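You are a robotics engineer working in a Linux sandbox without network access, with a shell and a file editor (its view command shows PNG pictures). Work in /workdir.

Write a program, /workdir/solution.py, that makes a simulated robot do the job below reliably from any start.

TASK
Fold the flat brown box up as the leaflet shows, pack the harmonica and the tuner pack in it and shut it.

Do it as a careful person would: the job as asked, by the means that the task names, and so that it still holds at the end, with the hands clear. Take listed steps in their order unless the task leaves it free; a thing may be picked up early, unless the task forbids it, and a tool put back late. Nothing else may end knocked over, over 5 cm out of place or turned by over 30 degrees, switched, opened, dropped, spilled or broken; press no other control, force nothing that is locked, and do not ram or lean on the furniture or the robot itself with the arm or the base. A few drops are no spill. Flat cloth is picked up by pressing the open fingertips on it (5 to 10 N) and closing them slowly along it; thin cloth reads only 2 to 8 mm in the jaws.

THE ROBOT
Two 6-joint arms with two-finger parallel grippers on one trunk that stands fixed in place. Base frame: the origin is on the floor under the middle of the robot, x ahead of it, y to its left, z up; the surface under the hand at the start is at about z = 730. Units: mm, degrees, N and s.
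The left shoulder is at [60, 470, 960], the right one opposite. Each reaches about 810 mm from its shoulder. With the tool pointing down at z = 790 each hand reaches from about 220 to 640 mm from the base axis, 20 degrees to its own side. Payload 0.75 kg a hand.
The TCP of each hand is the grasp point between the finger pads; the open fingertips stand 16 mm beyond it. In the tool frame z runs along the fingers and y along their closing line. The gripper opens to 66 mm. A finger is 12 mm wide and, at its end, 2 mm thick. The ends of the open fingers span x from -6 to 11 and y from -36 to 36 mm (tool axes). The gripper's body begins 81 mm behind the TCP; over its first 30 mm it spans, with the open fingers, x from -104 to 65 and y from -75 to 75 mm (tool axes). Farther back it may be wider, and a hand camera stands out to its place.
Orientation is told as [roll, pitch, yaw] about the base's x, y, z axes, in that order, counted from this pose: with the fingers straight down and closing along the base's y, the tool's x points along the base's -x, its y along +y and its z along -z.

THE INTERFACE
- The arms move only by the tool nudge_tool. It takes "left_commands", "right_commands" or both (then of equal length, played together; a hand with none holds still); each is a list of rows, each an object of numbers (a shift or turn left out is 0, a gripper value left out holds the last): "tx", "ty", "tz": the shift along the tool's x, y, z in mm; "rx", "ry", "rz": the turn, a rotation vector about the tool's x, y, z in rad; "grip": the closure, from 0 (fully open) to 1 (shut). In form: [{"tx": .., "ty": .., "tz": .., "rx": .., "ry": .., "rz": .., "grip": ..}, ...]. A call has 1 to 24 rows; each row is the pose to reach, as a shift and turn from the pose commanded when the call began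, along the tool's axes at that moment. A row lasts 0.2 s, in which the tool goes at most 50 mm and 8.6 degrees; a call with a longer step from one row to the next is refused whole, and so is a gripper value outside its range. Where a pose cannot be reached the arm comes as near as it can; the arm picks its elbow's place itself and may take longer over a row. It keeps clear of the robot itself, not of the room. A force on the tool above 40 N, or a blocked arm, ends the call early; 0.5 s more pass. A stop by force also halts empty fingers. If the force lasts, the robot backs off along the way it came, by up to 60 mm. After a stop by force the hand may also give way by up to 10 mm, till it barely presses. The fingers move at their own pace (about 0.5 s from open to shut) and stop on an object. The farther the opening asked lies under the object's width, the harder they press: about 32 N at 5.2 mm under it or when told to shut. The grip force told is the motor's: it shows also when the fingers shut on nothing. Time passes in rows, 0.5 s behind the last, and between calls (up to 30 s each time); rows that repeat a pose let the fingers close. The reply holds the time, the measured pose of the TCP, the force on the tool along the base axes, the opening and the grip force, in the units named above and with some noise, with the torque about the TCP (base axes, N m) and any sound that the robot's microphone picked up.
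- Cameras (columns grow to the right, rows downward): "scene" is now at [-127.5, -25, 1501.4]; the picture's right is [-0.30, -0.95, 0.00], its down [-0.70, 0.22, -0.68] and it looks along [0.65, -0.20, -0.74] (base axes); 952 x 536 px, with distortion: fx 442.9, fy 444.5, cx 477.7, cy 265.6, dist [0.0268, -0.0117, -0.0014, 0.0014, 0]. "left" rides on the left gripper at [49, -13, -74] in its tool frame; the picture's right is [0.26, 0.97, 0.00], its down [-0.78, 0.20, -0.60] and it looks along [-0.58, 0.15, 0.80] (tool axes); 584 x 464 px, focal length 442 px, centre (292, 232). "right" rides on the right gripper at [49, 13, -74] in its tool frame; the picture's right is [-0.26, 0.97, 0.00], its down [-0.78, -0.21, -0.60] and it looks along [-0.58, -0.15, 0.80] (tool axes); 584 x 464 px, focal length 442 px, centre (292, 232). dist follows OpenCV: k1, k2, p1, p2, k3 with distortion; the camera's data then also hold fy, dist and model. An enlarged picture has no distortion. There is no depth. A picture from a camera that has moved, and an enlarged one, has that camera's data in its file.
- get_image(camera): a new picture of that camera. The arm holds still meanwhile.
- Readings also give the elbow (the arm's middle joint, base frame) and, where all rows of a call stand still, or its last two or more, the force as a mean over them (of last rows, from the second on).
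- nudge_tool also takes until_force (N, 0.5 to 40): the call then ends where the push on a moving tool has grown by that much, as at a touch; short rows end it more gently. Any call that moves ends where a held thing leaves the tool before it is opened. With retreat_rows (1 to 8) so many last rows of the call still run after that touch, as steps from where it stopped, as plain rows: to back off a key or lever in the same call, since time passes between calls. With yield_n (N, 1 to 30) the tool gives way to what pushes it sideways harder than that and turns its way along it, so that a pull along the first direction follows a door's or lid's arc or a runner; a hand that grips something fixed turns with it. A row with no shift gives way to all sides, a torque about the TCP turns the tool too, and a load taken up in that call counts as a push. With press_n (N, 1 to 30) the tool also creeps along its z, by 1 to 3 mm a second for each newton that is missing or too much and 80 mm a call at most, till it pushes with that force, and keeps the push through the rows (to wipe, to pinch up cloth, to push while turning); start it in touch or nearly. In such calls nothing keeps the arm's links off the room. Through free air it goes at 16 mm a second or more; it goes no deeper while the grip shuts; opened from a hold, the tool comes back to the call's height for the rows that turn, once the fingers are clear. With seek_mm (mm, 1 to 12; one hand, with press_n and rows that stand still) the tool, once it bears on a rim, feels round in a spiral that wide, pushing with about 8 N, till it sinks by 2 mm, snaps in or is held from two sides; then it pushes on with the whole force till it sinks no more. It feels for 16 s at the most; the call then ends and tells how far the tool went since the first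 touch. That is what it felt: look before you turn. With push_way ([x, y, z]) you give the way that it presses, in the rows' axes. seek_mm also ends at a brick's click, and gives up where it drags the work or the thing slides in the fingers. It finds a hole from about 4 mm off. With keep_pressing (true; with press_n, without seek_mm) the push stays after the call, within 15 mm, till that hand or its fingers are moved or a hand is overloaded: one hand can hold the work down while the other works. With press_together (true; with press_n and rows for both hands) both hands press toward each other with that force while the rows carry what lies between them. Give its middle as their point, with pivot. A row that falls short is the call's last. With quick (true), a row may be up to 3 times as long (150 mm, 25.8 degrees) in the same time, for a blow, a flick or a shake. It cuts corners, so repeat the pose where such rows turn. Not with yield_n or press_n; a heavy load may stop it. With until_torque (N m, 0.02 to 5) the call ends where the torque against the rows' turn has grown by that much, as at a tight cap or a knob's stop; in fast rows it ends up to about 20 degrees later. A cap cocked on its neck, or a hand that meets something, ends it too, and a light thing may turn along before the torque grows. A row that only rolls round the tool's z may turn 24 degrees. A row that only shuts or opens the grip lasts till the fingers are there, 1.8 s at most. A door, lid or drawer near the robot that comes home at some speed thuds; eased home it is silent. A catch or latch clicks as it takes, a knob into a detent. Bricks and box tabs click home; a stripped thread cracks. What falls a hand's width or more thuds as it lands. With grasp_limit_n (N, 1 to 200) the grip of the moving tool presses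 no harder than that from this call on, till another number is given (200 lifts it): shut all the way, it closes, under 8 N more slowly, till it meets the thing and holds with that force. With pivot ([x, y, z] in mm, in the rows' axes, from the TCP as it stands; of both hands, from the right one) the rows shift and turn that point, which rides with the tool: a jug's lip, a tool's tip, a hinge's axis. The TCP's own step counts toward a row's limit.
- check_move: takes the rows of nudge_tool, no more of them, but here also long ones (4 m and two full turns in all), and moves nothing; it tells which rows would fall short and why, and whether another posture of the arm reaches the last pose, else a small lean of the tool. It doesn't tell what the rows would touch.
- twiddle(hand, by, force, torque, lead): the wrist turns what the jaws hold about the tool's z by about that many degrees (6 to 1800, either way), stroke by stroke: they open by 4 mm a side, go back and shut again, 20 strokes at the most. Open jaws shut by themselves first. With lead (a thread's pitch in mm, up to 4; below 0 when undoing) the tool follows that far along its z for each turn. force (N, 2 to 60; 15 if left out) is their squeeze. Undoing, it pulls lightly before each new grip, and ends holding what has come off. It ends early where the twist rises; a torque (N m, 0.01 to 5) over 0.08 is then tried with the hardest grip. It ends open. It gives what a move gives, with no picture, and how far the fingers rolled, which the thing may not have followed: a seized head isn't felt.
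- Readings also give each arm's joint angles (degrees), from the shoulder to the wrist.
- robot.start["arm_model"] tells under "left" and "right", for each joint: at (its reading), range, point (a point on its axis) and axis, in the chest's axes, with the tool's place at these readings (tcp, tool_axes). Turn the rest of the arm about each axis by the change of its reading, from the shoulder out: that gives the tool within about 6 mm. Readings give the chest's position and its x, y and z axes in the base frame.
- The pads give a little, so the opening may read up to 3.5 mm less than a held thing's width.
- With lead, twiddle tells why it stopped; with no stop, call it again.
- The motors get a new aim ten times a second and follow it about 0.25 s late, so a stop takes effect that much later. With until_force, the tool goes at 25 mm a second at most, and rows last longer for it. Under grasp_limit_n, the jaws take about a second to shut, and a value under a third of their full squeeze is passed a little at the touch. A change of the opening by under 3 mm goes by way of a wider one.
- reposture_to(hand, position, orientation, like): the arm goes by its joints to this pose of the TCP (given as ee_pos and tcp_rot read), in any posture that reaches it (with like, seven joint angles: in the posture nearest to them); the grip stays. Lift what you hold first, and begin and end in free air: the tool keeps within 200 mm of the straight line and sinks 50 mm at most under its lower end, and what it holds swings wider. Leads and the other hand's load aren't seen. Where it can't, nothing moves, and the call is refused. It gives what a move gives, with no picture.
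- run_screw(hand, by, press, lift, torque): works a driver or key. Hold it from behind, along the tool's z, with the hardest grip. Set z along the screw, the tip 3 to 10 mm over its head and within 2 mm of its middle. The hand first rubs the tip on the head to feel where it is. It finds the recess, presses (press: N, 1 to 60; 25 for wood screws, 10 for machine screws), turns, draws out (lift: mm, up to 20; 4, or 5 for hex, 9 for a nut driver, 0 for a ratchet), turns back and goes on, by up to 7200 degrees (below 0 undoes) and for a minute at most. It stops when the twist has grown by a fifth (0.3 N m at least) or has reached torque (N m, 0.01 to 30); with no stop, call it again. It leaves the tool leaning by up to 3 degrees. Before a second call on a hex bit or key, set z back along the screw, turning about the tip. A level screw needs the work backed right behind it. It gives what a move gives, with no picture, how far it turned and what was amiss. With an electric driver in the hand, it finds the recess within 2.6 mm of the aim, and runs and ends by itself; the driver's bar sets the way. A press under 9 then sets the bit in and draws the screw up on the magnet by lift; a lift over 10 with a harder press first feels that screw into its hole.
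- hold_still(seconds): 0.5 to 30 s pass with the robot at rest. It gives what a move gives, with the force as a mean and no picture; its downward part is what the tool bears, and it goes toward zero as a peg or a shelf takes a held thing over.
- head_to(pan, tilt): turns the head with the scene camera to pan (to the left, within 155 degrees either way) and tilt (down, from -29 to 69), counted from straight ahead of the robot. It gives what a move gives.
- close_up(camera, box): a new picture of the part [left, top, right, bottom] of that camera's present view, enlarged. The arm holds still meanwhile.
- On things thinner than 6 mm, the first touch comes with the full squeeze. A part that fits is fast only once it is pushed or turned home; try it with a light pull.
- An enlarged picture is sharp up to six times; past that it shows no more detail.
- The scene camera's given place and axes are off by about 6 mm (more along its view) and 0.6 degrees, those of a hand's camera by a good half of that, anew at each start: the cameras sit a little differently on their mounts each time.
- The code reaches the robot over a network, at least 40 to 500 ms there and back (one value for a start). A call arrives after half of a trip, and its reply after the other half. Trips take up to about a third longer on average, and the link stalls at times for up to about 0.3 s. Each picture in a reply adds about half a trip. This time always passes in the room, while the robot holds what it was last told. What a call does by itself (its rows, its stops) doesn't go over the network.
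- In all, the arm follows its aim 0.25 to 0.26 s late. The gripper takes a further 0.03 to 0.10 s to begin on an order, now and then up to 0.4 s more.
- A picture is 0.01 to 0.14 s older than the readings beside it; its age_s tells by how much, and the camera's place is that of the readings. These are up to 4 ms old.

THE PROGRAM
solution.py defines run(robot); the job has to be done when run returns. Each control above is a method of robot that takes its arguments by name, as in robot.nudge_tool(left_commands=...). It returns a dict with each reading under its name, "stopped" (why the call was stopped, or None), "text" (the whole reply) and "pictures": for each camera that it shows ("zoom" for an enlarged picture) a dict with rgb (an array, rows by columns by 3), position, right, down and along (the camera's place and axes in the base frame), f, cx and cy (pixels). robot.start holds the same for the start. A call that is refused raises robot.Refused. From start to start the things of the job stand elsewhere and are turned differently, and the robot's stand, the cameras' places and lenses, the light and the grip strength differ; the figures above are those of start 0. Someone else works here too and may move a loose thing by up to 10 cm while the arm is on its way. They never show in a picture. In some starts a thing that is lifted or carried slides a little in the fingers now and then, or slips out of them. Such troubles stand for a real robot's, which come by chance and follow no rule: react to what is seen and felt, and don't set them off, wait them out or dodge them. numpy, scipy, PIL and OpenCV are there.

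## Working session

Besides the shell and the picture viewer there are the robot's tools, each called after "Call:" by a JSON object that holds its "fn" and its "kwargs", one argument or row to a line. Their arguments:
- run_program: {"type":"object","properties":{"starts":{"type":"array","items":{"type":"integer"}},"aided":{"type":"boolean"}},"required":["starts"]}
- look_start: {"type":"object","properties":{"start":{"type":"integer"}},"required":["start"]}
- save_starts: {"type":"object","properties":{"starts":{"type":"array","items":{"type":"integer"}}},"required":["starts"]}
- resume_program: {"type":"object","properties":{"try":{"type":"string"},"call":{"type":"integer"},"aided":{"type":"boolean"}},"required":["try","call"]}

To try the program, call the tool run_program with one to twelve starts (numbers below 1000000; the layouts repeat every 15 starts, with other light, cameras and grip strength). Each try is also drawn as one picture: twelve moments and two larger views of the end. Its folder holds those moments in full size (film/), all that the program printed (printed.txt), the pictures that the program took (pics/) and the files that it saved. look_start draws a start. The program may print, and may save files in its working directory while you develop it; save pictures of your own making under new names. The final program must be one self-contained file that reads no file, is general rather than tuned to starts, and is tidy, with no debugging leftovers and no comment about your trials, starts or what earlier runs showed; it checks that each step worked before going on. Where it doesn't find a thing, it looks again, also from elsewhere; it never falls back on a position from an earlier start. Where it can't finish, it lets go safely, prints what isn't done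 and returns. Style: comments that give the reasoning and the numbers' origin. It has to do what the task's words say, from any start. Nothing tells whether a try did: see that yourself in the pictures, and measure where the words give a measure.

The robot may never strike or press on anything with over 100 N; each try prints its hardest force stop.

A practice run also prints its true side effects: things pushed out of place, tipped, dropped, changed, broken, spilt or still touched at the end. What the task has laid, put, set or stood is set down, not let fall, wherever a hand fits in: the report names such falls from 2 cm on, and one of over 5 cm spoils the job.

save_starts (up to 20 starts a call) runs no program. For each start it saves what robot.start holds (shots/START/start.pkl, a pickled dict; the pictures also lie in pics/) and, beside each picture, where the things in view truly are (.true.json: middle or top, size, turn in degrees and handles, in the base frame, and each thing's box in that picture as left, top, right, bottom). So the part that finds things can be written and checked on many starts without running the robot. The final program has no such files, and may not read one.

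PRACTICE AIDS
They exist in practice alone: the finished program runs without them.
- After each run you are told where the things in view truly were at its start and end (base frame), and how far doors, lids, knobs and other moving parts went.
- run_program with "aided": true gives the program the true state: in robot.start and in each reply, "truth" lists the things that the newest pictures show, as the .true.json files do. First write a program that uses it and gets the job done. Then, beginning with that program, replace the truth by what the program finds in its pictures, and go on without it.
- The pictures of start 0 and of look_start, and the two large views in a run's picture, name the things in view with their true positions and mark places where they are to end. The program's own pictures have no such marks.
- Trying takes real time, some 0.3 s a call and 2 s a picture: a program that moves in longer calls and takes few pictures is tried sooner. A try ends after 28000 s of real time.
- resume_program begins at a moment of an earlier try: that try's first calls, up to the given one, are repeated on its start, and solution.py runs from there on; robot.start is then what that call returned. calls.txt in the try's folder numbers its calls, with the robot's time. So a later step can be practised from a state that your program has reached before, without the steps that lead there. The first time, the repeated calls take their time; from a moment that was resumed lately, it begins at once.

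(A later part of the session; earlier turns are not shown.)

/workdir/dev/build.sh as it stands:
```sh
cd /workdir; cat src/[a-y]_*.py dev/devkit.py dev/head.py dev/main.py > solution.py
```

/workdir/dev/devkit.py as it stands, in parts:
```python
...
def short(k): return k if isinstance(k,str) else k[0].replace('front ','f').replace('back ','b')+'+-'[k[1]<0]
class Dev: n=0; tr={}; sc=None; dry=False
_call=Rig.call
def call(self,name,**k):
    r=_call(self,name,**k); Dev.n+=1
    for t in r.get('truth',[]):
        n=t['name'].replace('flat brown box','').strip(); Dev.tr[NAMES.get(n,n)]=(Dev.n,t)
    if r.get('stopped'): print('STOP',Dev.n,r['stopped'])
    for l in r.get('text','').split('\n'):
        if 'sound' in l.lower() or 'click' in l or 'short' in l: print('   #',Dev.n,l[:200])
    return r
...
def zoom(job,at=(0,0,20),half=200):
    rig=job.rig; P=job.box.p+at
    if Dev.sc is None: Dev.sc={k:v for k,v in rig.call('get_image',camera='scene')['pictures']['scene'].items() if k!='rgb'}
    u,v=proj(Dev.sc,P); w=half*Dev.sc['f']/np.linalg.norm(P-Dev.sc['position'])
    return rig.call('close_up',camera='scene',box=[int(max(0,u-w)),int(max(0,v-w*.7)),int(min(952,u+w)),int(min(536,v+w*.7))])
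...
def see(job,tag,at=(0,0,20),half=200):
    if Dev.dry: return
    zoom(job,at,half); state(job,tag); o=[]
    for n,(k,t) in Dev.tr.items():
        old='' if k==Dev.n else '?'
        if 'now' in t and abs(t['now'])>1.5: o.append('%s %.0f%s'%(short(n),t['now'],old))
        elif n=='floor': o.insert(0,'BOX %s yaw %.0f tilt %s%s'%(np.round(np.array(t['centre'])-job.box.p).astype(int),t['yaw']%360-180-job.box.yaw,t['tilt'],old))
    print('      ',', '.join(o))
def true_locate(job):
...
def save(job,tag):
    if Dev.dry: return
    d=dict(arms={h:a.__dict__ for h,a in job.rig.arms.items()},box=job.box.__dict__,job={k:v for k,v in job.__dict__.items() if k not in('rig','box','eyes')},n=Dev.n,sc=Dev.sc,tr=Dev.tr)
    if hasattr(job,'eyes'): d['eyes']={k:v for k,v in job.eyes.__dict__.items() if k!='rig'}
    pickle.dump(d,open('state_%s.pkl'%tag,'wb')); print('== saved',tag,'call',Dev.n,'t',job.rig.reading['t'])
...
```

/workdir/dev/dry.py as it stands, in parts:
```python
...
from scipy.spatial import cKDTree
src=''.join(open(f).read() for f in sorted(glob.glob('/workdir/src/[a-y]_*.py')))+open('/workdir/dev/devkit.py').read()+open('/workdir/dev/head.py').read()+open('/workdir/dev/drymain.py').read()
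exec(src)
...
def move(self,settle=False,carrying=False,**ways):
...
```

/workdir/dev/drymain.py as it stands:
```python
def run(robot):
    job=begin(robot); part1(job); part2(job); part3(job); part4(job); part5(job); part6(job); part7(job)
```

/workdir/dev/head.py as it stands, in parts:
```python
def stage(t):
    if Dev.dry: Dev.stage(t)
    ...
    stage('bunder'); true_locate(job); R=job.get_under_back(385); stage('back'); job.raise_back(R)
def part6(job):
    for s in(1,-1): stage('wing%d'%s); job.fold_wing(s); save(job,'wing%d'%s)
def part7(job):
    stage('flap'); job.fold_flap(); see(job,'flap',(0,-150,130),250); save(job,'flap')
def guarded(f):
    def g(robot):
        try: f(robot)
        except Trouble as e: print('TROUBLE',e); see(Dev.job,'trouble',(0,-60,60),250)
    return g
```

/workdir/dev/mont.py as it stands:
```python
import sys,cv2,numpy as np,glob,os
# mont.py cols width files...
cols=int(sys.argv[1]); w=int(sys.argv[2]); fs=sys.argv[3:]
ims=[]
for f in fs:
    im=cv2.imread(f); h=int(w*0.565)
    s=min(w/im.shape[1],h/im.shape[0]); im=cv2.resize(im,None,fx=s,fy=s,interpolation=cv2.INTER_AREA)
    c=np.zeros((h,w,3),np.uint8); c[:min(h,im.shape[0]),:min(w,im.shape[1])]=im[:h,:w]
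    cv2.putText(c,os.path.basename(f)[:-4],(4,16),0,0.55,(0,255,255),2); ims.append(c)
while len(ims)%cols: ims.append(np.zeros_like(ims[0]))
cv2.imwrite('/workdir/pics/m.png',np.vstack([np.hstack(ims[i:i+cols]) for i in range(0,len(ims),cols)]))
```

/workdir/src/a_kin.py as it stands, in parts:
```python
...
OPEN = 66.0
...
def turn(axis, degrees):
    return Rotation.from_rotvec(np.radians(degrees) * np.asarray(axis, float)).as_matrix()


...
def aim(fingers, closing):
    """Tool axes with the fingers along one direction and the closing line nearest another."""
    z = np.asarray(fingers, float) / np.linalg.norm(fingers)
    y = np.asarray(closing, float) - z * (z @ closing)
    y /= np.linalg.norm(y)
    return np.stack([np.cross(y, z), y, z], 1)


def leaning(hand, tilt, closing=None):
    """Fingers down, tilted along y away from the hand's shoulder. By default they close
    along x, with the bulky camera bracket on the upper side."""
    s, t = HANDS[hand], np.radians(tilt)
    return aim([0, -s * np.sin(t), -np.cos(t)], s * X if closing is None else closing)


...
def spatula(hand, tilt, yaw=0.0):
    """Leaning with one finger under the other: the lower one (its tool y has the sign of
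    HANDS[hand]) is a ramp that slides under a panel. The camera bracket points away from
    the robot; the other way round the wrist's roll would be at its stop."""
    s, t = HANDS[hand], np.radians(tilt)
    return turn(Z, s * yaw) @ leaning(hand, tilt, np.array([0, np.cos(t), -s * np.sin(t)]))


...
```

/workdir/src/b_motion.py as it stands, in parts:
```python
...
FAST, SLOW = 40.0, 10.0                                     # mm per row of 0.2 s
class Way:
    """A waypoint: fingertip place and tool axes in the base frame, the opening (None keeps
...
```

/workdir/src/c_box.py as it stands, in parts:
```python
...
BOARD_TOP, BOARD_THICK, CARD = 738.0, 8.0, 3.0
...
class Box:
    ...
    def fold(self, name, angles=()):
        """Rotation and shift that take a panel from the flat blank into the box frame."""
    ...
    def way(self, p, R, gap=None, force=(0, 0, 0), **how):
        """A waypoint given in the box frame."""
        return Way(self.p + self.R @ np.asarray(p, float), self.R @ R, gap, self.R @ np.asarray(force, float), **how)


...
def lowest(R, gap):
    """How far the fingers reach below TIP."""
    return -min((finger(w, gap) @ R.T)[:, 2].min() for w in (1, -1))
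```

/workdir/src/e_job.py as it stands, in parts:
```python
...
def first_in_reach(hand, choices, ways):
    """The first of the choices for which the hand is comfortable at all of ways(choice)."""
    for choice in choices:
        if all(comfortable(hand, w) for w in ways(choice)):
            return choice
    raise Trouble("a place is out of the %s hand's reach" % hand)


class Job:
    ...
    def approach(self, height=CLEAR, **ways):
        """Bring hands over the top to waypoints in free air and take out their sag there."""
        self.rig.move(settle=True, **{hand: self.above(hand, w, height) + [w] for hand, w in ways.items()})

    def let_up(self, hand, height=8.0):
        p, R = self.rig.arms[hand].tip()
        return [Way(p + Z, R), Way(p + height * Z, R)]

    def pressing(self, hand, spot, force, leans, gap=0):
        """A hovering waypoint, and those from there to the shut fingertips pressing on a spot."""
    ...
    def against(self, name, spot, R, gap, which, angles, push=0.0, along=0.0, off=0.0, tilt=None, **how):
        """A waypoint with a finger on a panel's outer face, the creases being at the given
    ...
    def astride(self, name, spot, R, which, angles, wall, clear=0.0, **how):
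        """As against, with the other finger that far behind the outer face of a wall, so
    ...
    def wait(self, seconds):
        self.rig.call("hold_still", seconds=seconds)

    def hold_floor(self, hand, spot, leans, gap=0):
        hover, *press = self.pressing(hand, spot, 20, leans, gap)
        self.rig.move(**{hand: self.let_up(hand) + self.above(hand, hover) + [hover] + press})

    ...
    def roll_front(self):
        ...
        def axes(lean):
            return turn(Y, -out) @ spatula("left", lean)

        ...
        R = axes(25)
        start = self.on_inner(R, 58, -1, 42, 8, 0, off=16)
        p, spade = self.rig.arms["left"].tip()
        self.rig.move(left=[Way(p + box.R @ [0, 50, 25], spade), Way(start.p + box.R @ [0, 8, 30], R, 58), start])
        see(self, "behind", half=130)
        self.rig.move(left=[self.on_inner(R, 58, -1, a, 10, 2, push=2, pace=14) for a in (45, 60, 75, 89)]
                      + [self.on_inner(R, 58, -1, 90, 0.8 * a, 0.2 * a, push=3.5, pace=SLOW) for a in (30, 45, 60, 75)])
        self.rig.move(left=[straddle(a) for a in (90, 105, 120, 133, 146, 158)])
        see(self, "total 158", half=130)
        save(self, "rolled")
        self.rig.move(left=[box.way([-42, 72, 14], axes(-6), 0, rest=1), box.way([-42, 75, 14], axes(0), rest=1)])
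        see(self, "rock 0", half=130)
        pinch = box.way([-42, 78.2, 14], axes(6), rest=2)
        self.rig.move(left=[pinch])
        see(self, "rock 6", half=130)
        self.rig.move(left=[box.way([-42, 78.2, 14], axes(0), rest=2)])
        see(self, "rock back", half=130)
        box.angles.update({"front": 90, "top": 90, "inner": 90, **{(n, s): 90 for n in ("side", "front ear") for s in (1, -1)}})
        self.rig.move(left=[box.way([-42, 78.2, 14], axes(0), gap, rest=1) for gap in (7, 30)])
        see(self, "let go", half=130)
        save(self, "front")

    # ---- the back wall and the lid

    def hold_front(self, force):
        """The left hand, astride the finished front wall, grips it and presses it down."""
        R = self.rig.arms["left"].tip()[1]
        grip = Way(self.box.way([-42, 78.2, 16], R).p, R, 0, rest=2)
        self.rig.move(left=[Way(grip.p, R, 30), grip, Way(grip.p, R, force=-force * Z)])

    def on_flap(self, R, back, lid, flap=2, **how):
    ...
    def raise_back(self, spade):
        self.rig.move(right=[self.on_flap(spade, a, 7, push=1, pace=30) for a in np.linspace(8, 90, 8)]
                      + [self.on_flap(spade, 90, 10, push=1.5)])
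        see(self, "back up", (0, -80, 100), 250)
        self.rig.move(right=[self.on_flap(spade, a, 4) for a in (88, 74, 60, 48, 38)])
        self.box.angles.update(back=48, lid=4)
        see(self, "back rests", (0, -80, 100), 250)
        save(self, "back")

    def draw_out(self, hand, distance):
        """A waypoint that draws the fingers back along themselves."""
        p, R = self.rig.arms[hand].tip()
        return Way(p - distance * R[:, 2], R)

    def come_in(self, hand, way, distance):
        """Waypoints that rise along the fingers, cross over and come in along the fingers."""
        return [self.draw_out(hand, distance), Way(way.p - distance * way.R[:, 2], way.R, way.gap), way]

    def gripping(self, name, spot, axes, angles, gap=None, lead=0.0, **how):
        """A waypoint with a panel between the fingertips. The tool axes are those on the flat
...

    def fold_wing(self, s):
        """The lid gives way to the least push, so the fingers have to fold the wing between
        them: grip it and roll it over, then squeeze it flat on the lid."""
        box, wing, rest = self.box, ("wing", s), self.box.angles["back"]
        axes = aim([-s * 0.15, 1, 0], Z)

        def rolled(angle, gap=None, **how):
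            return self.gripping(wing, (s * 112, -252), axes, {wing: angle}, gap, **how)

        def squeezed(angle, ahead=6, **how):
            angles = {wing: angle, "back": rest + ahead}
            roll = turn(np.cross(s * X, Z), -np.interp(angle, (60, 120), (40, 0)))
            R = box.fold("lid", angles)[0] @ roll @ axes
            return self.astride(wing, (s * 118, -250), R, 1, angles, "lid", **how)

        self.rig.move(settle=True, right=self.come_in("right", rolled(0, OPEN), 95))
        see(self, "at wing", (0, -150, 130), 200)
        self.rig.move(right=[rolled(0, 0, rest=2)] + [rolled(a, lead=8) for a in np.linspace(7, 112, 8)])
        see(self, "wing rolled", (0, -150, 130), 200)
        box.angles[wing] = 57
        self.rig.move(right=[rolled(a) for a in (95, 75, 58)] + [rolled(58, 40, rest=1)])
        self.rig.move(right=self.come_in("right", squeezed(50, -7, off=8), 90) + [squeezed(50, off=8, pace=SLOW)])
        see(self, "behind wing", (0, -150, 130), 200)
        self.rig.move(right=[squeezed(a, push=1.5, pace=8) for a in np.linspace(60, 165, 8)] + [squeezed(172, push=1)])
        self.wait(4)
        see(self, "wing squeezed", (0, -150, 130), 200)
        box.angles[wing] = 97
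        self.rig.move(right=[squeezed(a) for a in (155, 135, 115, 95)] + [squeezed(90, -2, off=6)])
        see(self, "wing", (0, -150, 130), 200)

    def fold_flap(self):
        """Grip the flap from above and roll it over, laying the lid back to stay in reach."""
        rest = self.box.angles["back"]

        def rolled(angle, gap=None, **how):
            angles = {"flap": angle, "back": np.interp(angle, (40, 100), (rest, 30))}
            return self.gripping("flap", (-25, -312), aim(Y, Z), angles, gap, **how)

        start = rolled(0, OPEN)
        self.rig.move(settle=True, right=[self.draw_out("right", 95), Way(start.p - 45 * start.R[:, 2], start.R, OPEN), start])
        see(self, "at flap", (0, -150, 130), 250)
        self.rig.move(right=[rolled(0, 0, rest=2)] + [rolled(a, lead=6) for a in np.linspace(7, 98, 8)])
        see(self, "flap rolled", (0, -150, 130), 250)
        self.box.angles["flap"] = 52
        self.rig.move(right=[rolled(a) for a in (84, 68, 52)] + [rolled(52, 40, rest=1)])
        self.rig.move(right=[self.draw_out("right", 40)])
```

```bash
cd /workdir && grep -v "^==" runs/032_start0/printed.txt | sed -n '5,16p;27,38p' | cut -c1-170; python3 dev/mont.py 3 620 $(ls runs/032_start0/pics/*.png | sed -n '4,5p;8p;17,18p;20,23p')
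```

```text
61 108s total 158: L[-37 73 17] e[5 2 0] F[-4 2 4] g25 R[41 -14  6] e[4 -2 0] F[-3 -3 28] g0
       BOX [1 0 1] yaw -0 tilt 0, bear- -21, side- 90, wing+ 2?, bear+ -26, fear- 91, side+ 90, front 90, fear+ 90, inner 60, top 98
63 110s rock 0: L[-36 77 18] e[6 2 4] F[1 2 5] g12 R[41 -14  6] e[4 -2 -1] F[-3 -3 29] g0
       BOX [1 0 1] yaw -0 tilt 0, bear- -21, side- 90, wing+ 2?, bear+ -26, fear- 90, side+ 90, front 90, fear+ 90, inner 108, top 69
65 111s rock 6: L[-36 79 18] e[6 0 4] F[3 -3 4] g9 R[41 -14  6] e[4 -2 -1] F[-4 -4 27] g0
       BOX [1 0 1] yaw -0 tilt 0, bear- -21, side- 89, wing+ 2?, bear+ -26, fear- 90, side+ 90, front 90, fear+ 90, inner 111, top 69
67 112s rock back: L[-36 79 17] e[6 1 3] F[-5 6 7] g8 R[41 -14  6] e[4 -2 -1] F[-3 -2 27] g0
       BOX [1 0 1] yaw -0 tilt 0, bear- -21, side- 89, wing+ 2?, bear+ -26, fear- 90, side+ 90, front 90, fear+ 90, inner 104, top 76
69 114s let go: L[-38 79 13] e[4 1 -1] F[-2 2 2] g30 R[41 -14  6] e[4 -2 -1] F[-5 -4 27] g0
       BOX [1 0 1] yaw -0 tilt 0, bear- -21, side- 89, wing+ 2?, bear+ -26, fear- 90, side+ 90, front 90, fear+ 90, inner 102, top 77
75 125s ear swept: L[-39 80 13] e[3 2 -3] F[2 -2 16] g8 R[94 -120  27] e[1 4 1] F[-4 -2 1] g43
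       BOX [0 0 2] yaw -0 tilt 0, bear- -21?, side- 89, bear+ 45, fear- 90, side+ 90, front 90, fear+ 90, inner 102, top 79
94 154s lifted: L[-84  2 44] e[2 -2 -3] F[3 -5 -2] g2 R[-20 -318  45] e[0 7 -1] F[0 0 2] g66
       BOX [ 3 -2 18] yaw 0 tilt 6, bear- 88, back -2, side- 91, bear+ 88, fear- 90, side+ 91?, front 90, fear+ 90, inner 100, top 80
98 160s under flap: L[1 16 2] e[1 2 -2] F[-1 0 21] g66 R[-20 -283  35] e[0 0 0] F[-1 0 1] g66
       BOX [ 3 -1  1] yaw 1 tilt 0, bear- 88, lid 4, back 3?, side- 91, bear+ 88, fear- 90, side+ 91, front 90, fear+ 90, inner 100, top 80
101 165s back up: L[-2 16 2] e[1 1 -2] F[-1 2 27] g66 R[-16 -30 245] e[4 -2 -2] F[-2 -4 0] g66
       BOX [0 0 1] yaw 0 tilt 0, bear- 90, lid 4?, back 88, side- 91, flap 2, bear+ 90, fear- 90, side+ 91, front 90, fear+ 90, inner 100, top 80
103 167s back rests: L[-2 16 2] e[1 1 -2] F[0 1 26] g66 R[-16 -232 173] e[4 -3 1] F[1 1 1] g66
       BOX [0 0 1] yaw 0 tilt 0, bear- 88, back 88?, side- 91, flap 2, bear+ 88, fear- 90, side+ 91, front 90, fear+ 90, inner 100, top 80
105 170s at wing: L[-2 16 2] e[1 1 -2] F[-1 0 27] g66 R[116 -193 134] e[4 -4 0] F[0 0 1] g66
       BOX [0 0 1] yaw 0 tilt 0, bear- 88, back 30, side- 91, flap 2?, bear+ 88, fear- 90, side+ 91, front 90, fear+ 90, inner 100, top 80
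107 174s wing rolled: L[-2 16 2] e[1 1 -2] F[1 0 26] g66 R[71 -169 152] e[0 -1 2] F[4 2 0] g0
       BOX [0 0 1] yaw 0 tilt 0, bear- 88, back 30, side- 91, flap 2?, bear+ 88, fear- 90, side+ 91, front 90, fear+ 90, inner 100, top 80
```

View /workdir/pics/m.png

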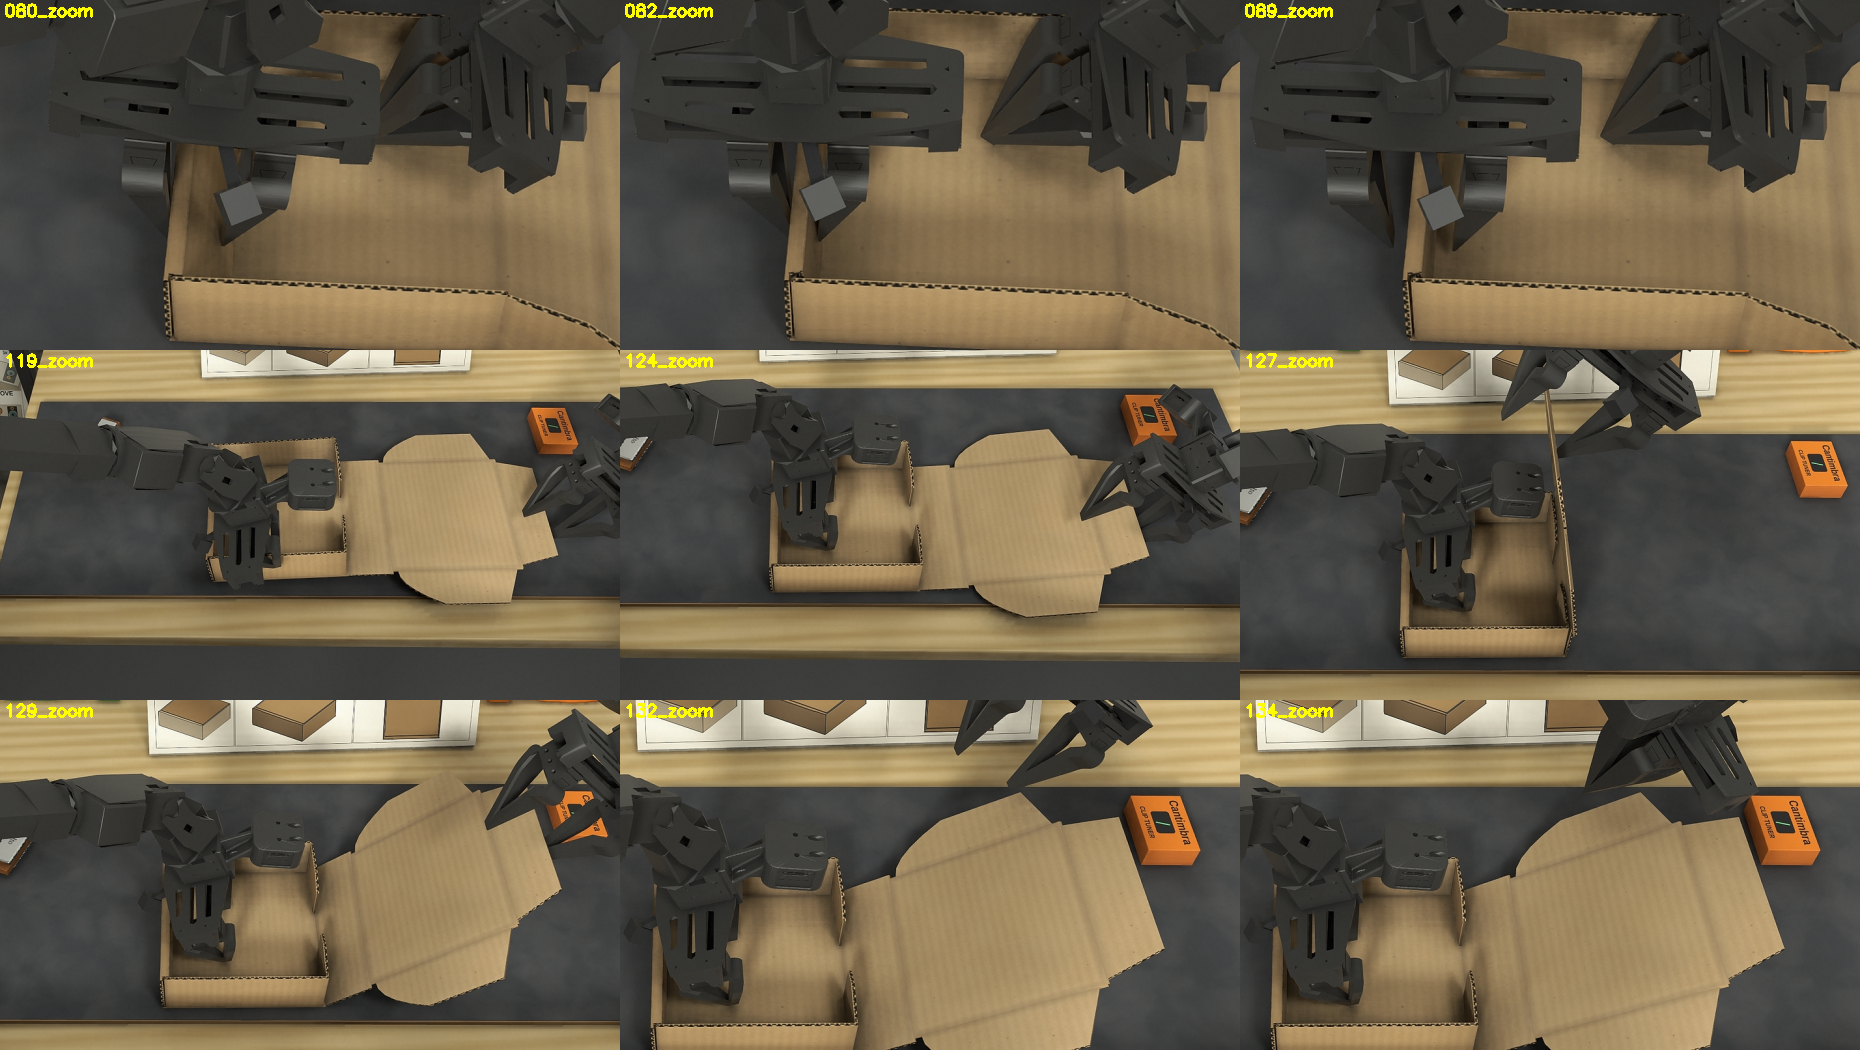

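```bash
cd /workdir && python3 - <<'E'
s=open('src/e_job.py').read()
a=s.index('        see(self, "total 158"'); b=s.index("    # ---- the back wall and the lid")
s=s[:a]+'''        def rock(lean, gap=None, y=78.2, rest=1):
            return box.way([-42, y, 14], axes(lean), gap, rest=rest)

        self.rig.move(left=[rock(-6, 0, 72), rock(0, y=75), rock(5), rock(0, rest=0), rock(-6)])
        see(self, "rock 1", half=130)
        self.rig.move(left=[rock(-6, 14), rock(5), rock(5, 0, rest=2), rock(0, rest=0), rock(-7)])
        see(self, "rock 2", half=130)
        box.angles.update({"front": 90, "top": 90, "inner": 90, **{(n, s): 90 for n in ("side", "front ear") for s in (1, -1)}})
        self.rig.move(left=[rock(-7, 30), rock(0)])
        see(self, "let go", half=130)
        save(self, "front")

'''+s[b:]
s=s.replace('''        see(self, "back up", (0, -80, 100), 250)
''','''        self.wait(5)
        see(self, "back up", (0, -80, 100), 250)
''')
s=s.replace('''for a in (88, 74, 60, 48, 38)])
        self.box.angles.update(back=48, lid=4)
''','''for a in (88, 74, 60, 46, 36, 28)])
        self.box.angles.update(back=38, lid=0)
        self.rig.move(right=[self.draw_out("right", 50)])
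        true_angles(self, "back")
''')
s=s.replace('''        self.rig.move(settle=True, right=self.come_in("right", rolled(0, OPEN), 95))''','''        self.rig.move(settle=True, right=self.come_in("right", rolled(0, OPEN), 95))''')
s=s.replace('''box, wing, rest = self.box, ("wing", s), self.box.angles["back"]''','''true_angles(self, "back")
        box, wing, rest = self.box, ("wing", s), self.box.angles["back"]''')
s=s.replace('''        rest = self.box.angles["back"]

        def rolled''','''        true_angles(self, "back")
        rest = self.box.angles["back"]

        def rolled''')
s=s.replace("(rest, 30))}","(rest, 25))}")
open('src/e_job.py','w').write(s)
s=open('dev/devkit.py').read()
s+='''def true_angles(job,*names):
    if Dev.dry: return
    zoom(job,(0,-90,40),330)
    for n in names:
        k,t=Dev.tr[n]
        if k==Dev.n: job.box.angles[n]=t['now']
        else: print('   (no fresh truth for',n,')')
'''
s=s.replace("    for l in r.get('text','').split('\\n'):","    new=set(r)-Dev.keys; Dev.keys|=set(r)\n    if new and len(new)<3: print('   new keys',{k:str(r[k])[:80] for k in new})\n    for l in r.get('text','').split('\\n'):")
s=s.replace("class Dev: n=0;","class Dev: keys=set(); n=0;")
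s=s.replace("        if 'now' in t and abs(t['now'])>1.5:","        if 'now' in t and abs(t['now'])>1.5 and abs(t['now']-Dev.shown.get(n,0))>=1.5:\n            Dev.shown[n]=t['now']\n            if 1:")
s=s.replace("class Dev: ","class Dev: shown={}; ")
open('dev/devkit.py','w').write(s)
E
sed -n '/^def see/,/^def true_locate/p' dev/devkit.py; python3 dev/dry.py 0,7 back,wing,flap; sh dev/build.sh
```

```text
def see(job,tag,at=(0,0,20),half=200):
    if Dev.dry: return
    zoom(job,at,half); state(job,tag); o=[]
    for n,(k,t) in Dev.tr.items():
        old='' if k==Dev.n else '?'
        if 'now' in t and abs(t['now'])>1.5 and abs(t['now']-Dev.shown.get(n,0))>=1.5:
            Dev.shown[n]=t['now']
            if 1: o.append('%s %.0f%s'%(short(n),t['now'],old))
        elif n=='floor': o.insert(0,'BOX %s yaw %.0f tilt %s%s'%(np.round(np.array(t['centre'])-job.box.p).astype(int),t['yaw']%360-180-job.box.yaw,t['tilt'],old))
    print('      ',', '.join(o))
def true_locate(job):
   new keys {'text': ''}
layout 0 time 230
layout 7 time 231
```

Call:
{"fn": "resume_program", "kwargs": {
  "try": "031_start0",
  "call": 53,
  "aided": true
}}

```text
start 0: the program ran to its end; ended at 242 s after 85 calls; force stops 0; side effects: gear box is still touched; picture: runs/033_start0/film.png
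truly, at the start (base frame, mm): flat brown box middle [451.0, -34.0, 739.0], turned -180.0 degrees; harmonica middle [517.0, 221.0, 748.0], turned 159.0 degrees; flat brown box inside top [451.0, -36.0, 741.0], turned -180.0 degrees; tuner pack middle [549.0, -430.0, 749.0], turned 180.0 degrees; flat brown box right lid wing middle [350.0, -249.0, 739.0], turned to 0.0 degrees (shut 90.0, open 0.0); flat brown box right back ear middle [339.0, -142.0, 739.0], turned to 0.0 degrees (shut 90.0, open 0.0); flat brown box lid middle [452.0, -245.0, 739.0], turned to 0.0 degrees (shut 90.0, open 0.0); flat brown box back wall middle [452.0, -142.0, 739.0], turned to -0.0 degrees (shut 90.0, open 0.0); black work board middle [452.0, -112.0, 734.0], turned -90.0 degrees; flat brown box right side middle [338.0, -34.0, 739.0], turned to -0.0 degrees (shut 90.0, open 0.0); flat brown box lid flap middle [453.0, -344.0, 739.0], turned to 0.0 degrees (shut 90.0, open 0.0); flat brown box left lid wing middle [555.0, -248.0, 739.0], turned to 0.0 degrees (shut 90.0, open 0.0); flat brown box left back ear middle [565.0, -141.0, 739.0], turned to 0.0 degrees (shut 90.0, open 0.0); flat brown box right front ear middle [338.0, 73.0, 739.0], turned to -0.0 degrees (shut 90.0, open 0.0); flat brown box left side middle [564.0, -33.0, 739.0], turned to -0.0 degrees (shut 90.0, open 0.0); flat brown box front wall middle [451.0, 74.0, 739.0], turned to -0.0 degrees (shut 90.0, open 0.0)
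truly, at the end (base frame, mm): flat brown box middle [389.0, -42.0, 739.0], turned 180.0 degrees; harmonica middle [517.0, 221.0, 748.0], turned 159.0 degrees; flat brown box inside top [389.0, -44.0, 741.0], turned 180.0 degrees; tuner pack middle [549.0, -430.0, 749.0], turned 180.0 degrees; flat brown box inner wall middle [389.0, 33.0, 767.0], turned to 98.2 degrees (shut 90.0, open 0.0); flat brown box front wall middle [389.0, 40.0, 766.0], turned to 89.5 degrees (shut 90.0, open 0.0); flat brown box wall top middle [389.0, 36.0, 793.0], turned to 81.0 degrees (shut 90.0, open 0.0); flat brown box right front ear middle [332.0, 36.0, 765.0], turned to 89.6 degrees (shut 90.0, open 0.0); flat brown box left front ear middle [446.0, 36.0, 765.0], turned to 89.6 degrees (shut 90.0, open 0.0); flat brown box right side middle [303.0, -42.0, 766.0], turned to 91.1 degrees (shut 90.0, open 0.0); flat brown box left side middle [475.0, -42.0, 766.0], turned to 91.1 degrees (shut 90.0, open 0.0); flat brown box right back ear middle [332.0, -121.0, 765.0], turned to 88.2 degrees (shut 90.0, open 0.0); black work board middle [452.0, -111.0, 734.0], turned -90.0 degrees; flat brown box left back ear middle [445.0, -122.0, 765.0], turned to 88.1 degrees (shut 90.0, open 0.0); flat brown box back wall middle [388.0, -145.0, 756.0], turned to 38.7 degrees (shut 90.0, open 0.0); flat brown box lid middle [388.0, -241.0, 760.0], turned to -48.1 degrees (shut 90.0, open 0.0)
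truly, parts that move: flat brown box right lid wing turns from 90 (shut) to 0 (open) degrees: 0 at the start, 0 to 141.8 on the way, 82.6 at the end; flat brown box right back ear turns from 90 (shut) to 0 (open) degrees: 0 at the start, -21.2 to 162 on the way, 88.2 at the end; flat brown box lid turns from 90 (shut) to 0 (open) degrees: 0 at the start, -73 to 4.1 on the way, -48.1 at the end; flat brown box back wall turns from 90 (shut) to 0 (open) degrees: -0 at the start, -2 to 90.6 on the way, 38.7 at the end; flat brown box right side turns from 90 (shut) to 0 (open) degrees: -0 at the start, -0 to 91.5 on the way, 91.1 at the end; flat brown box lid flap turns from 90 (shut) to 0 (open) degrees: 0 at the start, -10.5 to 2.4 on the way, -1.3 at the end; flat brown box left lid wing turns from 90 (shut) to 0 (open) degrees: 0 at the start, 0 to 117.8 on the way, 59.3 at the end; flat brown box left back ear turns from 90 (shut) to 0 (open) degrees: 0 at the start, -26.1 to 161.8 on the way, 88.1 at the end
: L[-3 18 2] e[0 2 -2] F[-2 3 25] g66 R[-17 -28 244] e[3 0 -3] F[-3 -2 0] g66
       BOX [1 0 1] yaw 0 tilt 0, back 90, flap 2
   new keys {'2.35 times; it has an f, cx and cy of its own': ''}
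103 175s back rests: L[-3 18 2] e[0 2 -2] F[-1 2 25] g66 R[-19 -285 176] e[1 2 2] F[1 -1 -3] g66
       BOX [1 0 1] yaw 0 tilt 0, back 39
== saved back call 103 t 174.6
   new keys {'3.62 times; it has an f, cx and cy of its own': ''}
106 178s at wing: L[-3 18 2] e[0 2 -2] F[-1 2 25] g66 R[114 -217 108] e[2 -2 0] F[0 1 2] g66
       BOX [1 0 1] yaw 0 tilt 0
108 183s wing rolled: L[-3 18 2] e[0 2 -2] F[-2 3 25] g66 R[70 -198 129] e[-1 -1 0] F[3 0 -2] g2
       BOX [1 0 1] yaw 0 tilt 0, wing+ 118
112 192s behind wing: L[-3 18 2] e[0 2 -2] F[-2 2 25] g66 R[107 -202 123] e[0 -3 1] F[0 1 -2] g35
       BOX [1 0 1] yaw -1 tilt 0, wing+ 59
115 201s wing squeezed: L[-9 15 2] e[-6 -1 -2] F[-2 2 26] g66 R[61 -215 128] e[14 -15  6] F[7 -2 1] g9
       BOX [-7 -6  1] yaw -6 tilt 0
117 203s wing: L[-9 15 2] e[-6 -2 -2] F[-2 1 26] g66 R[89 -208 113] e[0 -2 -2] F[-2 -1 1] g41
       BOX [-7 -7  1] yaw -6 tilt 0
== saved wing1 call 117 t 202.9
120 206s at wing: L[-9 15 2] e[-6 -2 -2] F[0 -2 27] g66 R[-114 -215 106] e[-2 0 -1] F[-2 0 1] g66
       BOX [-7 -7  1] yaw -6 tilt 0
122 211s wing rolled: L[-6 13 3] e[-3 -3 -2] F[3 -7 22] g66 R[-89 -197 122] e[-17  1 -7] F[-12 -3 -1] g2
       BOX [-3 -9  2] yaw -3 tilt 0, wing- 113, lid -43, back 72, flap -10
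125 220s behind wing: L[-4 14 2] e[-1 -2 -2] F[1 -4 23] g66 R[-107 -206 123] e[1 -6 2] F[-7 -13  3] g36
       BOX [ 0 -9  1] yaw -2 tilt 0, wing- 71, bear- 92, lid -17?, back 91
128 228s wing squeezed: L[-3 16 3] e[-1 -1 -2] F[1 -1 24] g66 R[-47 -203 121] e[0 -3 0] F[-5 -4 3] g10
       BOX [ 1 -7  1] yaw -1 tilt 0, wing- 142, bear- 90, lid -73, back 89
130 230s wing: L[-4 16 3] e[-1 0 -2] F[0 0 25] g66 R[-86 -210 117] e[4 -3 2] F[0 -4 4] g41
       BOX [ 1 -7  1] yaw -1 tilt 0, wing- 92, back 84
== saved wing-1 call 130 t 230.4
   new keys {'2.90 times; it has an f, cx and cy of its own': ''}
133 234s at flap: L[-4 16 3] e[-1 0 -2] F[0 0 24] g66 R[-21 -111 235] e[4 -4 5] F[0 0 1] g66
       BOX [ 1 -7  1] yaw -1 tilt 0, lid -48, back 39
135 238s flap rolled: L[-4 16 3] e[-1 0 -2] F[0 -2 24] g66 R[-23 -249 115] e[2 3 0] F[1 1 1] g0
       BOX [ 1 -7  1] yaw -1 tilt 0, wing- 83
138 242s flap: L[-4 16 3] e[-1 0 -2] F[0 -2 25] g66 R[-25 -107 253] e[0 2 2] F[-4 -5 -2] g40
       BOX [ 1 -7  1] yaw -1 tilt 0
== saved flap call 138 t 241.5
```

```bash
cd /workdir && grep -v "^==\|new keys" runs/033_start0/printed.txt | sed -n '5,12p' | cut -c1-170; python3 dev/mont.py 3 620 $(ls runs/033_start0/pics/*.png | tail -15 | sed -n '1,5p;7,10p')
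```

```text
62 110s rock 1: L[-36 80 15] e[6 2 1] F[-2 5 2] g9 R[41 -14  6] e[4 -2 0] F[-2 -2 29] g0
       BOX [1 0 1] yaw -0 tilt 0, side- 90, fear- 90, front 90, fear+ 90, inner 101, top 79
   # 63 heard: click, click
64 114s rock 2: L[-40 80 13] e[2 2 -1] F[-6 9 2] g9 R[41 -14  6] e[4 -2 0] F[-3 -2 26] g0
       BOX [1 0 1] yaw -0 tilt 0, inner 100, top 81
66 116s let go: L[-40 77 14] e[2 -1 0] F[6 -5 -3] g30 R[41 -13  6] e[4 -2 0] F[-4 -3 27] g0
       BOX [1 0 1] yaw -0 tilt 0
72 126s ear swept: L[-42 80 14] e[0 2 -2] F[0 -1 10] g8 R[95 -119  27] e[1 4 1] F[-4 -1 1] g43
```

View /workdir/pics/m.png

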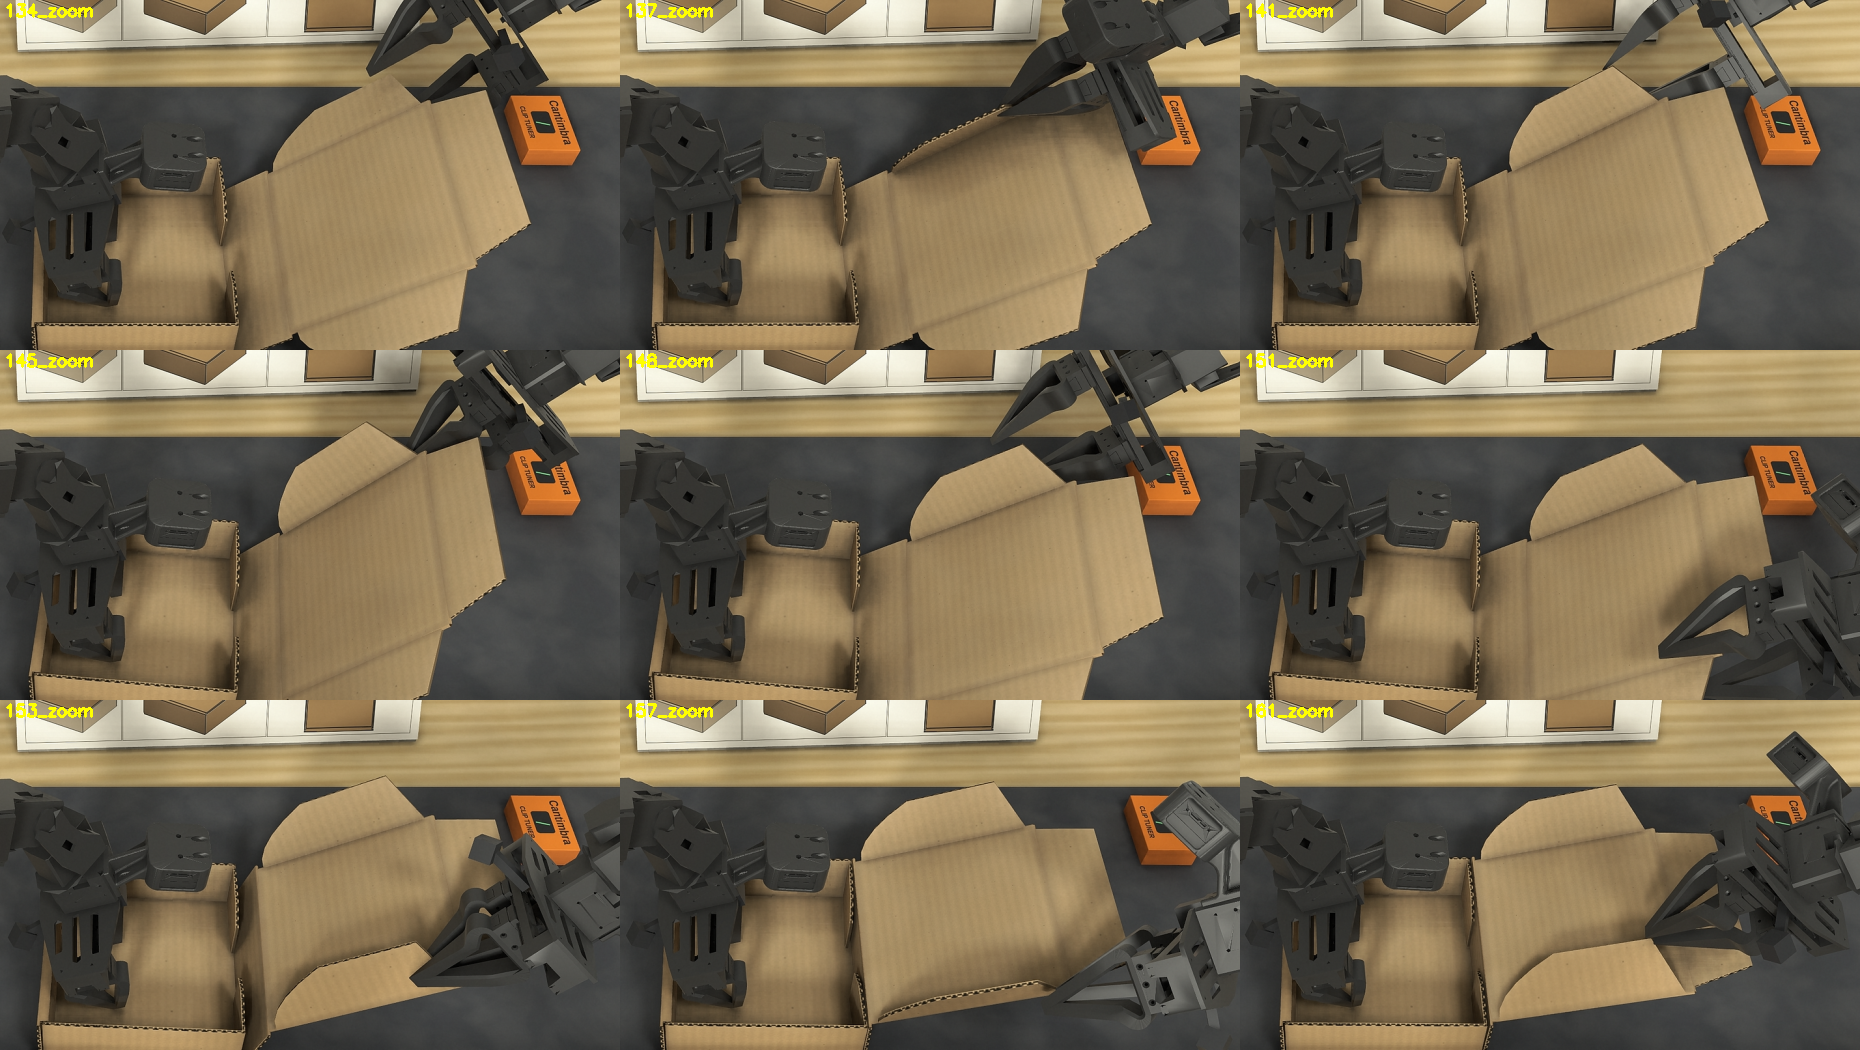

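```bash
cd /workdir && python3 - <<'E'
s=open('src/e_job.py').read()
a=s.index("    def fold_wing(self"); b=s.index("    def fold_flap")
s=s[:a]+'''    def roll_wing(self, s):
        """The lid gives way to the least push, so the fingers have to start the crease
        between them: grip the wing and roll it over. A slight pull keeps the lid straight."""
        true_angles(self, "back")
        wing = ("wing", s)

        def rolled(angle, gap=None, **how):
            return self.gripping(wing, (s * 112, -252), aim([-s * 0.15, 1, 0], Z), {wing: angle}, gap, **how)

        pull = self.box.fold("lid")[0] @ (-2 * Y)
        self.rig.move(settle=True, right=self.come_in("right", rolled(0, OPEN), 95))
        self.rig.move(right=[rolled(0, 0, rest=2)] + [rolled(a, lead=8, force=pull) for a in np.linspace(7, 112, 8)])
        see(self, "wing rolled", (0, -150, 80), 220)
        self.box.angles[wing] = 59
        self.rig.move(right=[rolled(a) for a in (95, 75, 60)] + [rolled(60, 40, rest=1)])

    def press_wing(self, s):
        """Push a wing upright by its edge, lay the lid back on the board and press the wing
        flat on it. It then rests just past square, and so will pass inside the side wall."""
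        true_angles(self, "back")
        wing, rest = ("wing", s), self.box.angles["back"]

        def at(R, angle, back, **how):
            return self.against(wing, (s * 113, -225), R, OPEN, -s, {wing: angle, "back": back}, **how)

        R = first_in_reach("right", [turn(Y, -s * roll) @ leaning("right", lean) for lean in (14, 22, 30) for roll in (6, 0)],
                           lambda R: [at(R, 55, rest, off=14), at(R, 95, rest), at(R, 100, 0), at(R, 170, 0)])
        start = at(R, 55, rest, off=14)
        self.approach(start.p[2] - BOARD_TOP + 60, right=start)
        see(self, "beside wing", (0, -150, 80), 220)
        self.rig.move(right=[at(R, a, rest, push=p, pace=SLOW) for a, p in ((60, 0), (78, 1.5), (95, 3))]
                      + [at(R, 100, b, push=3.5, pace=16) for b in np.linspace(rest, 0, 5)[1:]])
        see(self, "lid down", (0, -150, 80), 220)
        self.rig.move(right=[at(R, a, 0, push=p, pace=7) for a, p in ((118, 5), (136, 6), (154, 8), (170, 12))])
        self.wait(2)
        see(self, "wing flat", (0, -150, 80), 220)
        self.box.angles.update({wing: 95, "back": rest / 2})
        self.rig.move(right=[at(R, a, 0) for a in (150, 130, 110)] + [at(R, 95, rest / 4), at(R, 90, rest / 2, off=8)])
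        self.rig.move(right=[self.draw_out("right", 60)])
        see(self, "wing", (0, -150, 80), 220)

'''+s[b:]
s+='''
    # ---- shutting

    def stand_lid(self):
        """Lift the lid with the lower finger till the back wall stands, and start its crease."""
        true_angles(self, "back")
        box, R = self.box, spatula("right", 42)

        def at(back, lid, **how):
            return self.against("lid", (-20, -268), R, OPEN, -1, {"back": back, "lid": lid}, **how)

        rest = box.angles["back"]
        start = at(rest, 0, off=20)
        start.p[2] = max(start.p[2], BOARD_TOP + 6 + lowest(R, OPEN))
        self.approach(start.p[2] - BOARD_TOP + 90, right=Way(start.p - 75 * start.R[:, 2], start.R, OPEN))
        self.rig.move(right=[start])
        see(self, "under lid", (0, -120, 60), 260)
        self.rig.move(right=[at(a, 3, push=1, pace=25) for a in np.linspace(rest, 90, 7)]
                      + [at(90, a, push=2.5, pace=16) for a in (12, 24)])
        see(self, "lid creased", (0, -60, 100), 260)
        self.rig.move(right=[at(90, 12), at(76, 12), at(62, 12), at(48, 12), at(36, 10)])
        box.angles.update(back=45, lid=10)
        self.rig.move(right=[self.draw_out("right", 70)])
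        true_angles(self, "back", "lid")
        see(self, "lid stands", (0, -60, 100), 260)
        save(self, "stands")

    def shut_lid(self):
        """The right hand's upper finger swings the lid over while the lower one backs the box.
        The left hand stops the box from sliding, then pushes the flap in over the front wall."""
        box = self.box

        def on_lid(back, lid, **how):
            R = spatula("right", np.interp(back + lid, (110, 155, 180), (55, 48, 30)))
            return self.astride("lid", (0, -177), R, 1, {"back": back, "lid": lid}, "back", **how)

        def pusher(y, z, lean, **how):
            R = turn(Y, -out) @ leaning("left", lean)
            return box.way([-10, y, z] + 5.1 * R[:, 0], R, 0, **how)

        out = first_in_reach("left", range(0, 26, 5), lambda out: [box.way([-10, 66, 64], turn(Y, -out) @ leaning("left", 20))])
        back, lid = box.angles["back"], box.angles["lid"]
        start = on_lid(back - 5, lid, off=8)
        self.rig.move(left=self.let_up("left"))
        self.approach(left=pusher(92, 25, 52))
        self.rig.move(settle=True, left=[pusher(85, 25, 52)], right=[Way(start.p + box.R @ [0, -95, 30], start.R, OPEN), start])
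        see(self, "behind lid", (0, -30, 80), 260)
        self.rig.move(right=[on_lid(a, lid, push=1.5, pace=SLOW) for a in np.linspace(back, 90, 5)]
                      + [on_lid(90, a, push=3, along=-1, pace=5) for a in (25, 38, 51)])
        see(self, "lid 51", (0, -30, 80), 260)
        self.rig.move(right=[on_lid(90, 64, push=3, along=-1, pace=5)])
        see(self, "lid 64", (0, -30, 80), 260)
        save(self, "half")
        box.angles.update(back=90, lid=64)
        self.rig.move(left=[pusher(125, 40, 40), pusher(120, 80, 20)])
        see(self, "before flap", (0, 0, 60), 200)
        self.rig.move(left=[pusher(97, 82, 20, pace=SLOW), pusher(88, 70, 20, pace=5, force=-3 * Y),
                            pusher(78, 65, 20, pace=5, force=-4 * Y), pusher(66, 64, 20, pace=5, force=-5 * Y)])
        see(self, "flap in", (0, 0, 60), 200)
        self.rig.move(right=[on_lid(90, a, push=6, along=-1, pace=3) for a in (72, 80)])
        see(self, "lid 80", (0, 0, 60), 200)
        self.rig.move(left=[pusher(100, 70, 25)])
        self.rig.move(right=[on_lid(90, 90, push=12, pace=3, rest=3)])
        see(self, "lid 90", (0, 0, 60), 200)
        self.rig.move(right=[on_lid(90, 90, off=6, clear=6), self.draw_out("right", 60)])
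        self.wait(3)
        see(self, "shut", (0, 0, 60), 200)
'''
s=s.replace("hover, *press = self.pressing(hand, spot, 20, leans, gap)","hover, *press = self.pressing(hand, spot, 24 if gap else 20, leans, gap)")
open('src/e_job.py','w').write(s)
s=open('dev/head.py').read()
a=s.index("def part6"); b=s.index("def guarded")
s=s[:a]+'''def part6(job):
    for s in(1,-1): stage('wing%d'%s); true_locate(job); job.roll_wing(s)
    stage('flap'); job.fold_flap(); see(job,'flap',(0,-150,130),250); save(job,'flap')
def part7(job):
    for s in(1,-1): stage('press%d'%s); true_locate(job); job.press_wing(s)
    save(job,'pressed')
def part8(job):
    stage('stand'); true_locate(job); job.stand_lid()
    stage('shut'); true_locate(job); job.shut_lid()
'''+s[b:]
open('dev/head.py','w').write(s)
s=open('dev/devkit.py').read()
s=s.replace("    new=set(r)-Dev.keys; Dev.keys|=set(r)\n    if new and len(new)<3: print('   new keys',{k:str(r[k])[:80] for k in new})\n","")
s=s.replace("if 'sound' in l.lower()","if 'heard' in l.lower()")
open('dev/devkit.py','w').write(s)
E
sed -i 's/part7(job)/part7(job); part8(job)/' dev/drymain.py; python3 dev/dry.py 0,7 wing,flap,press,stand,shut
```

```text
layout 0 time 263
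   press1: R/finger/flap -3, R/cam/flap -2
   stand: hands/d405/finger 1, L/d405/lid -12, R/finger/flap -6
layout 7 time 264
   press1: R/finger/flap -3, R/cam/flap -2
   stand: hands/d405/finger 1, L/d405/lid -12, R/finger/flap -6
```

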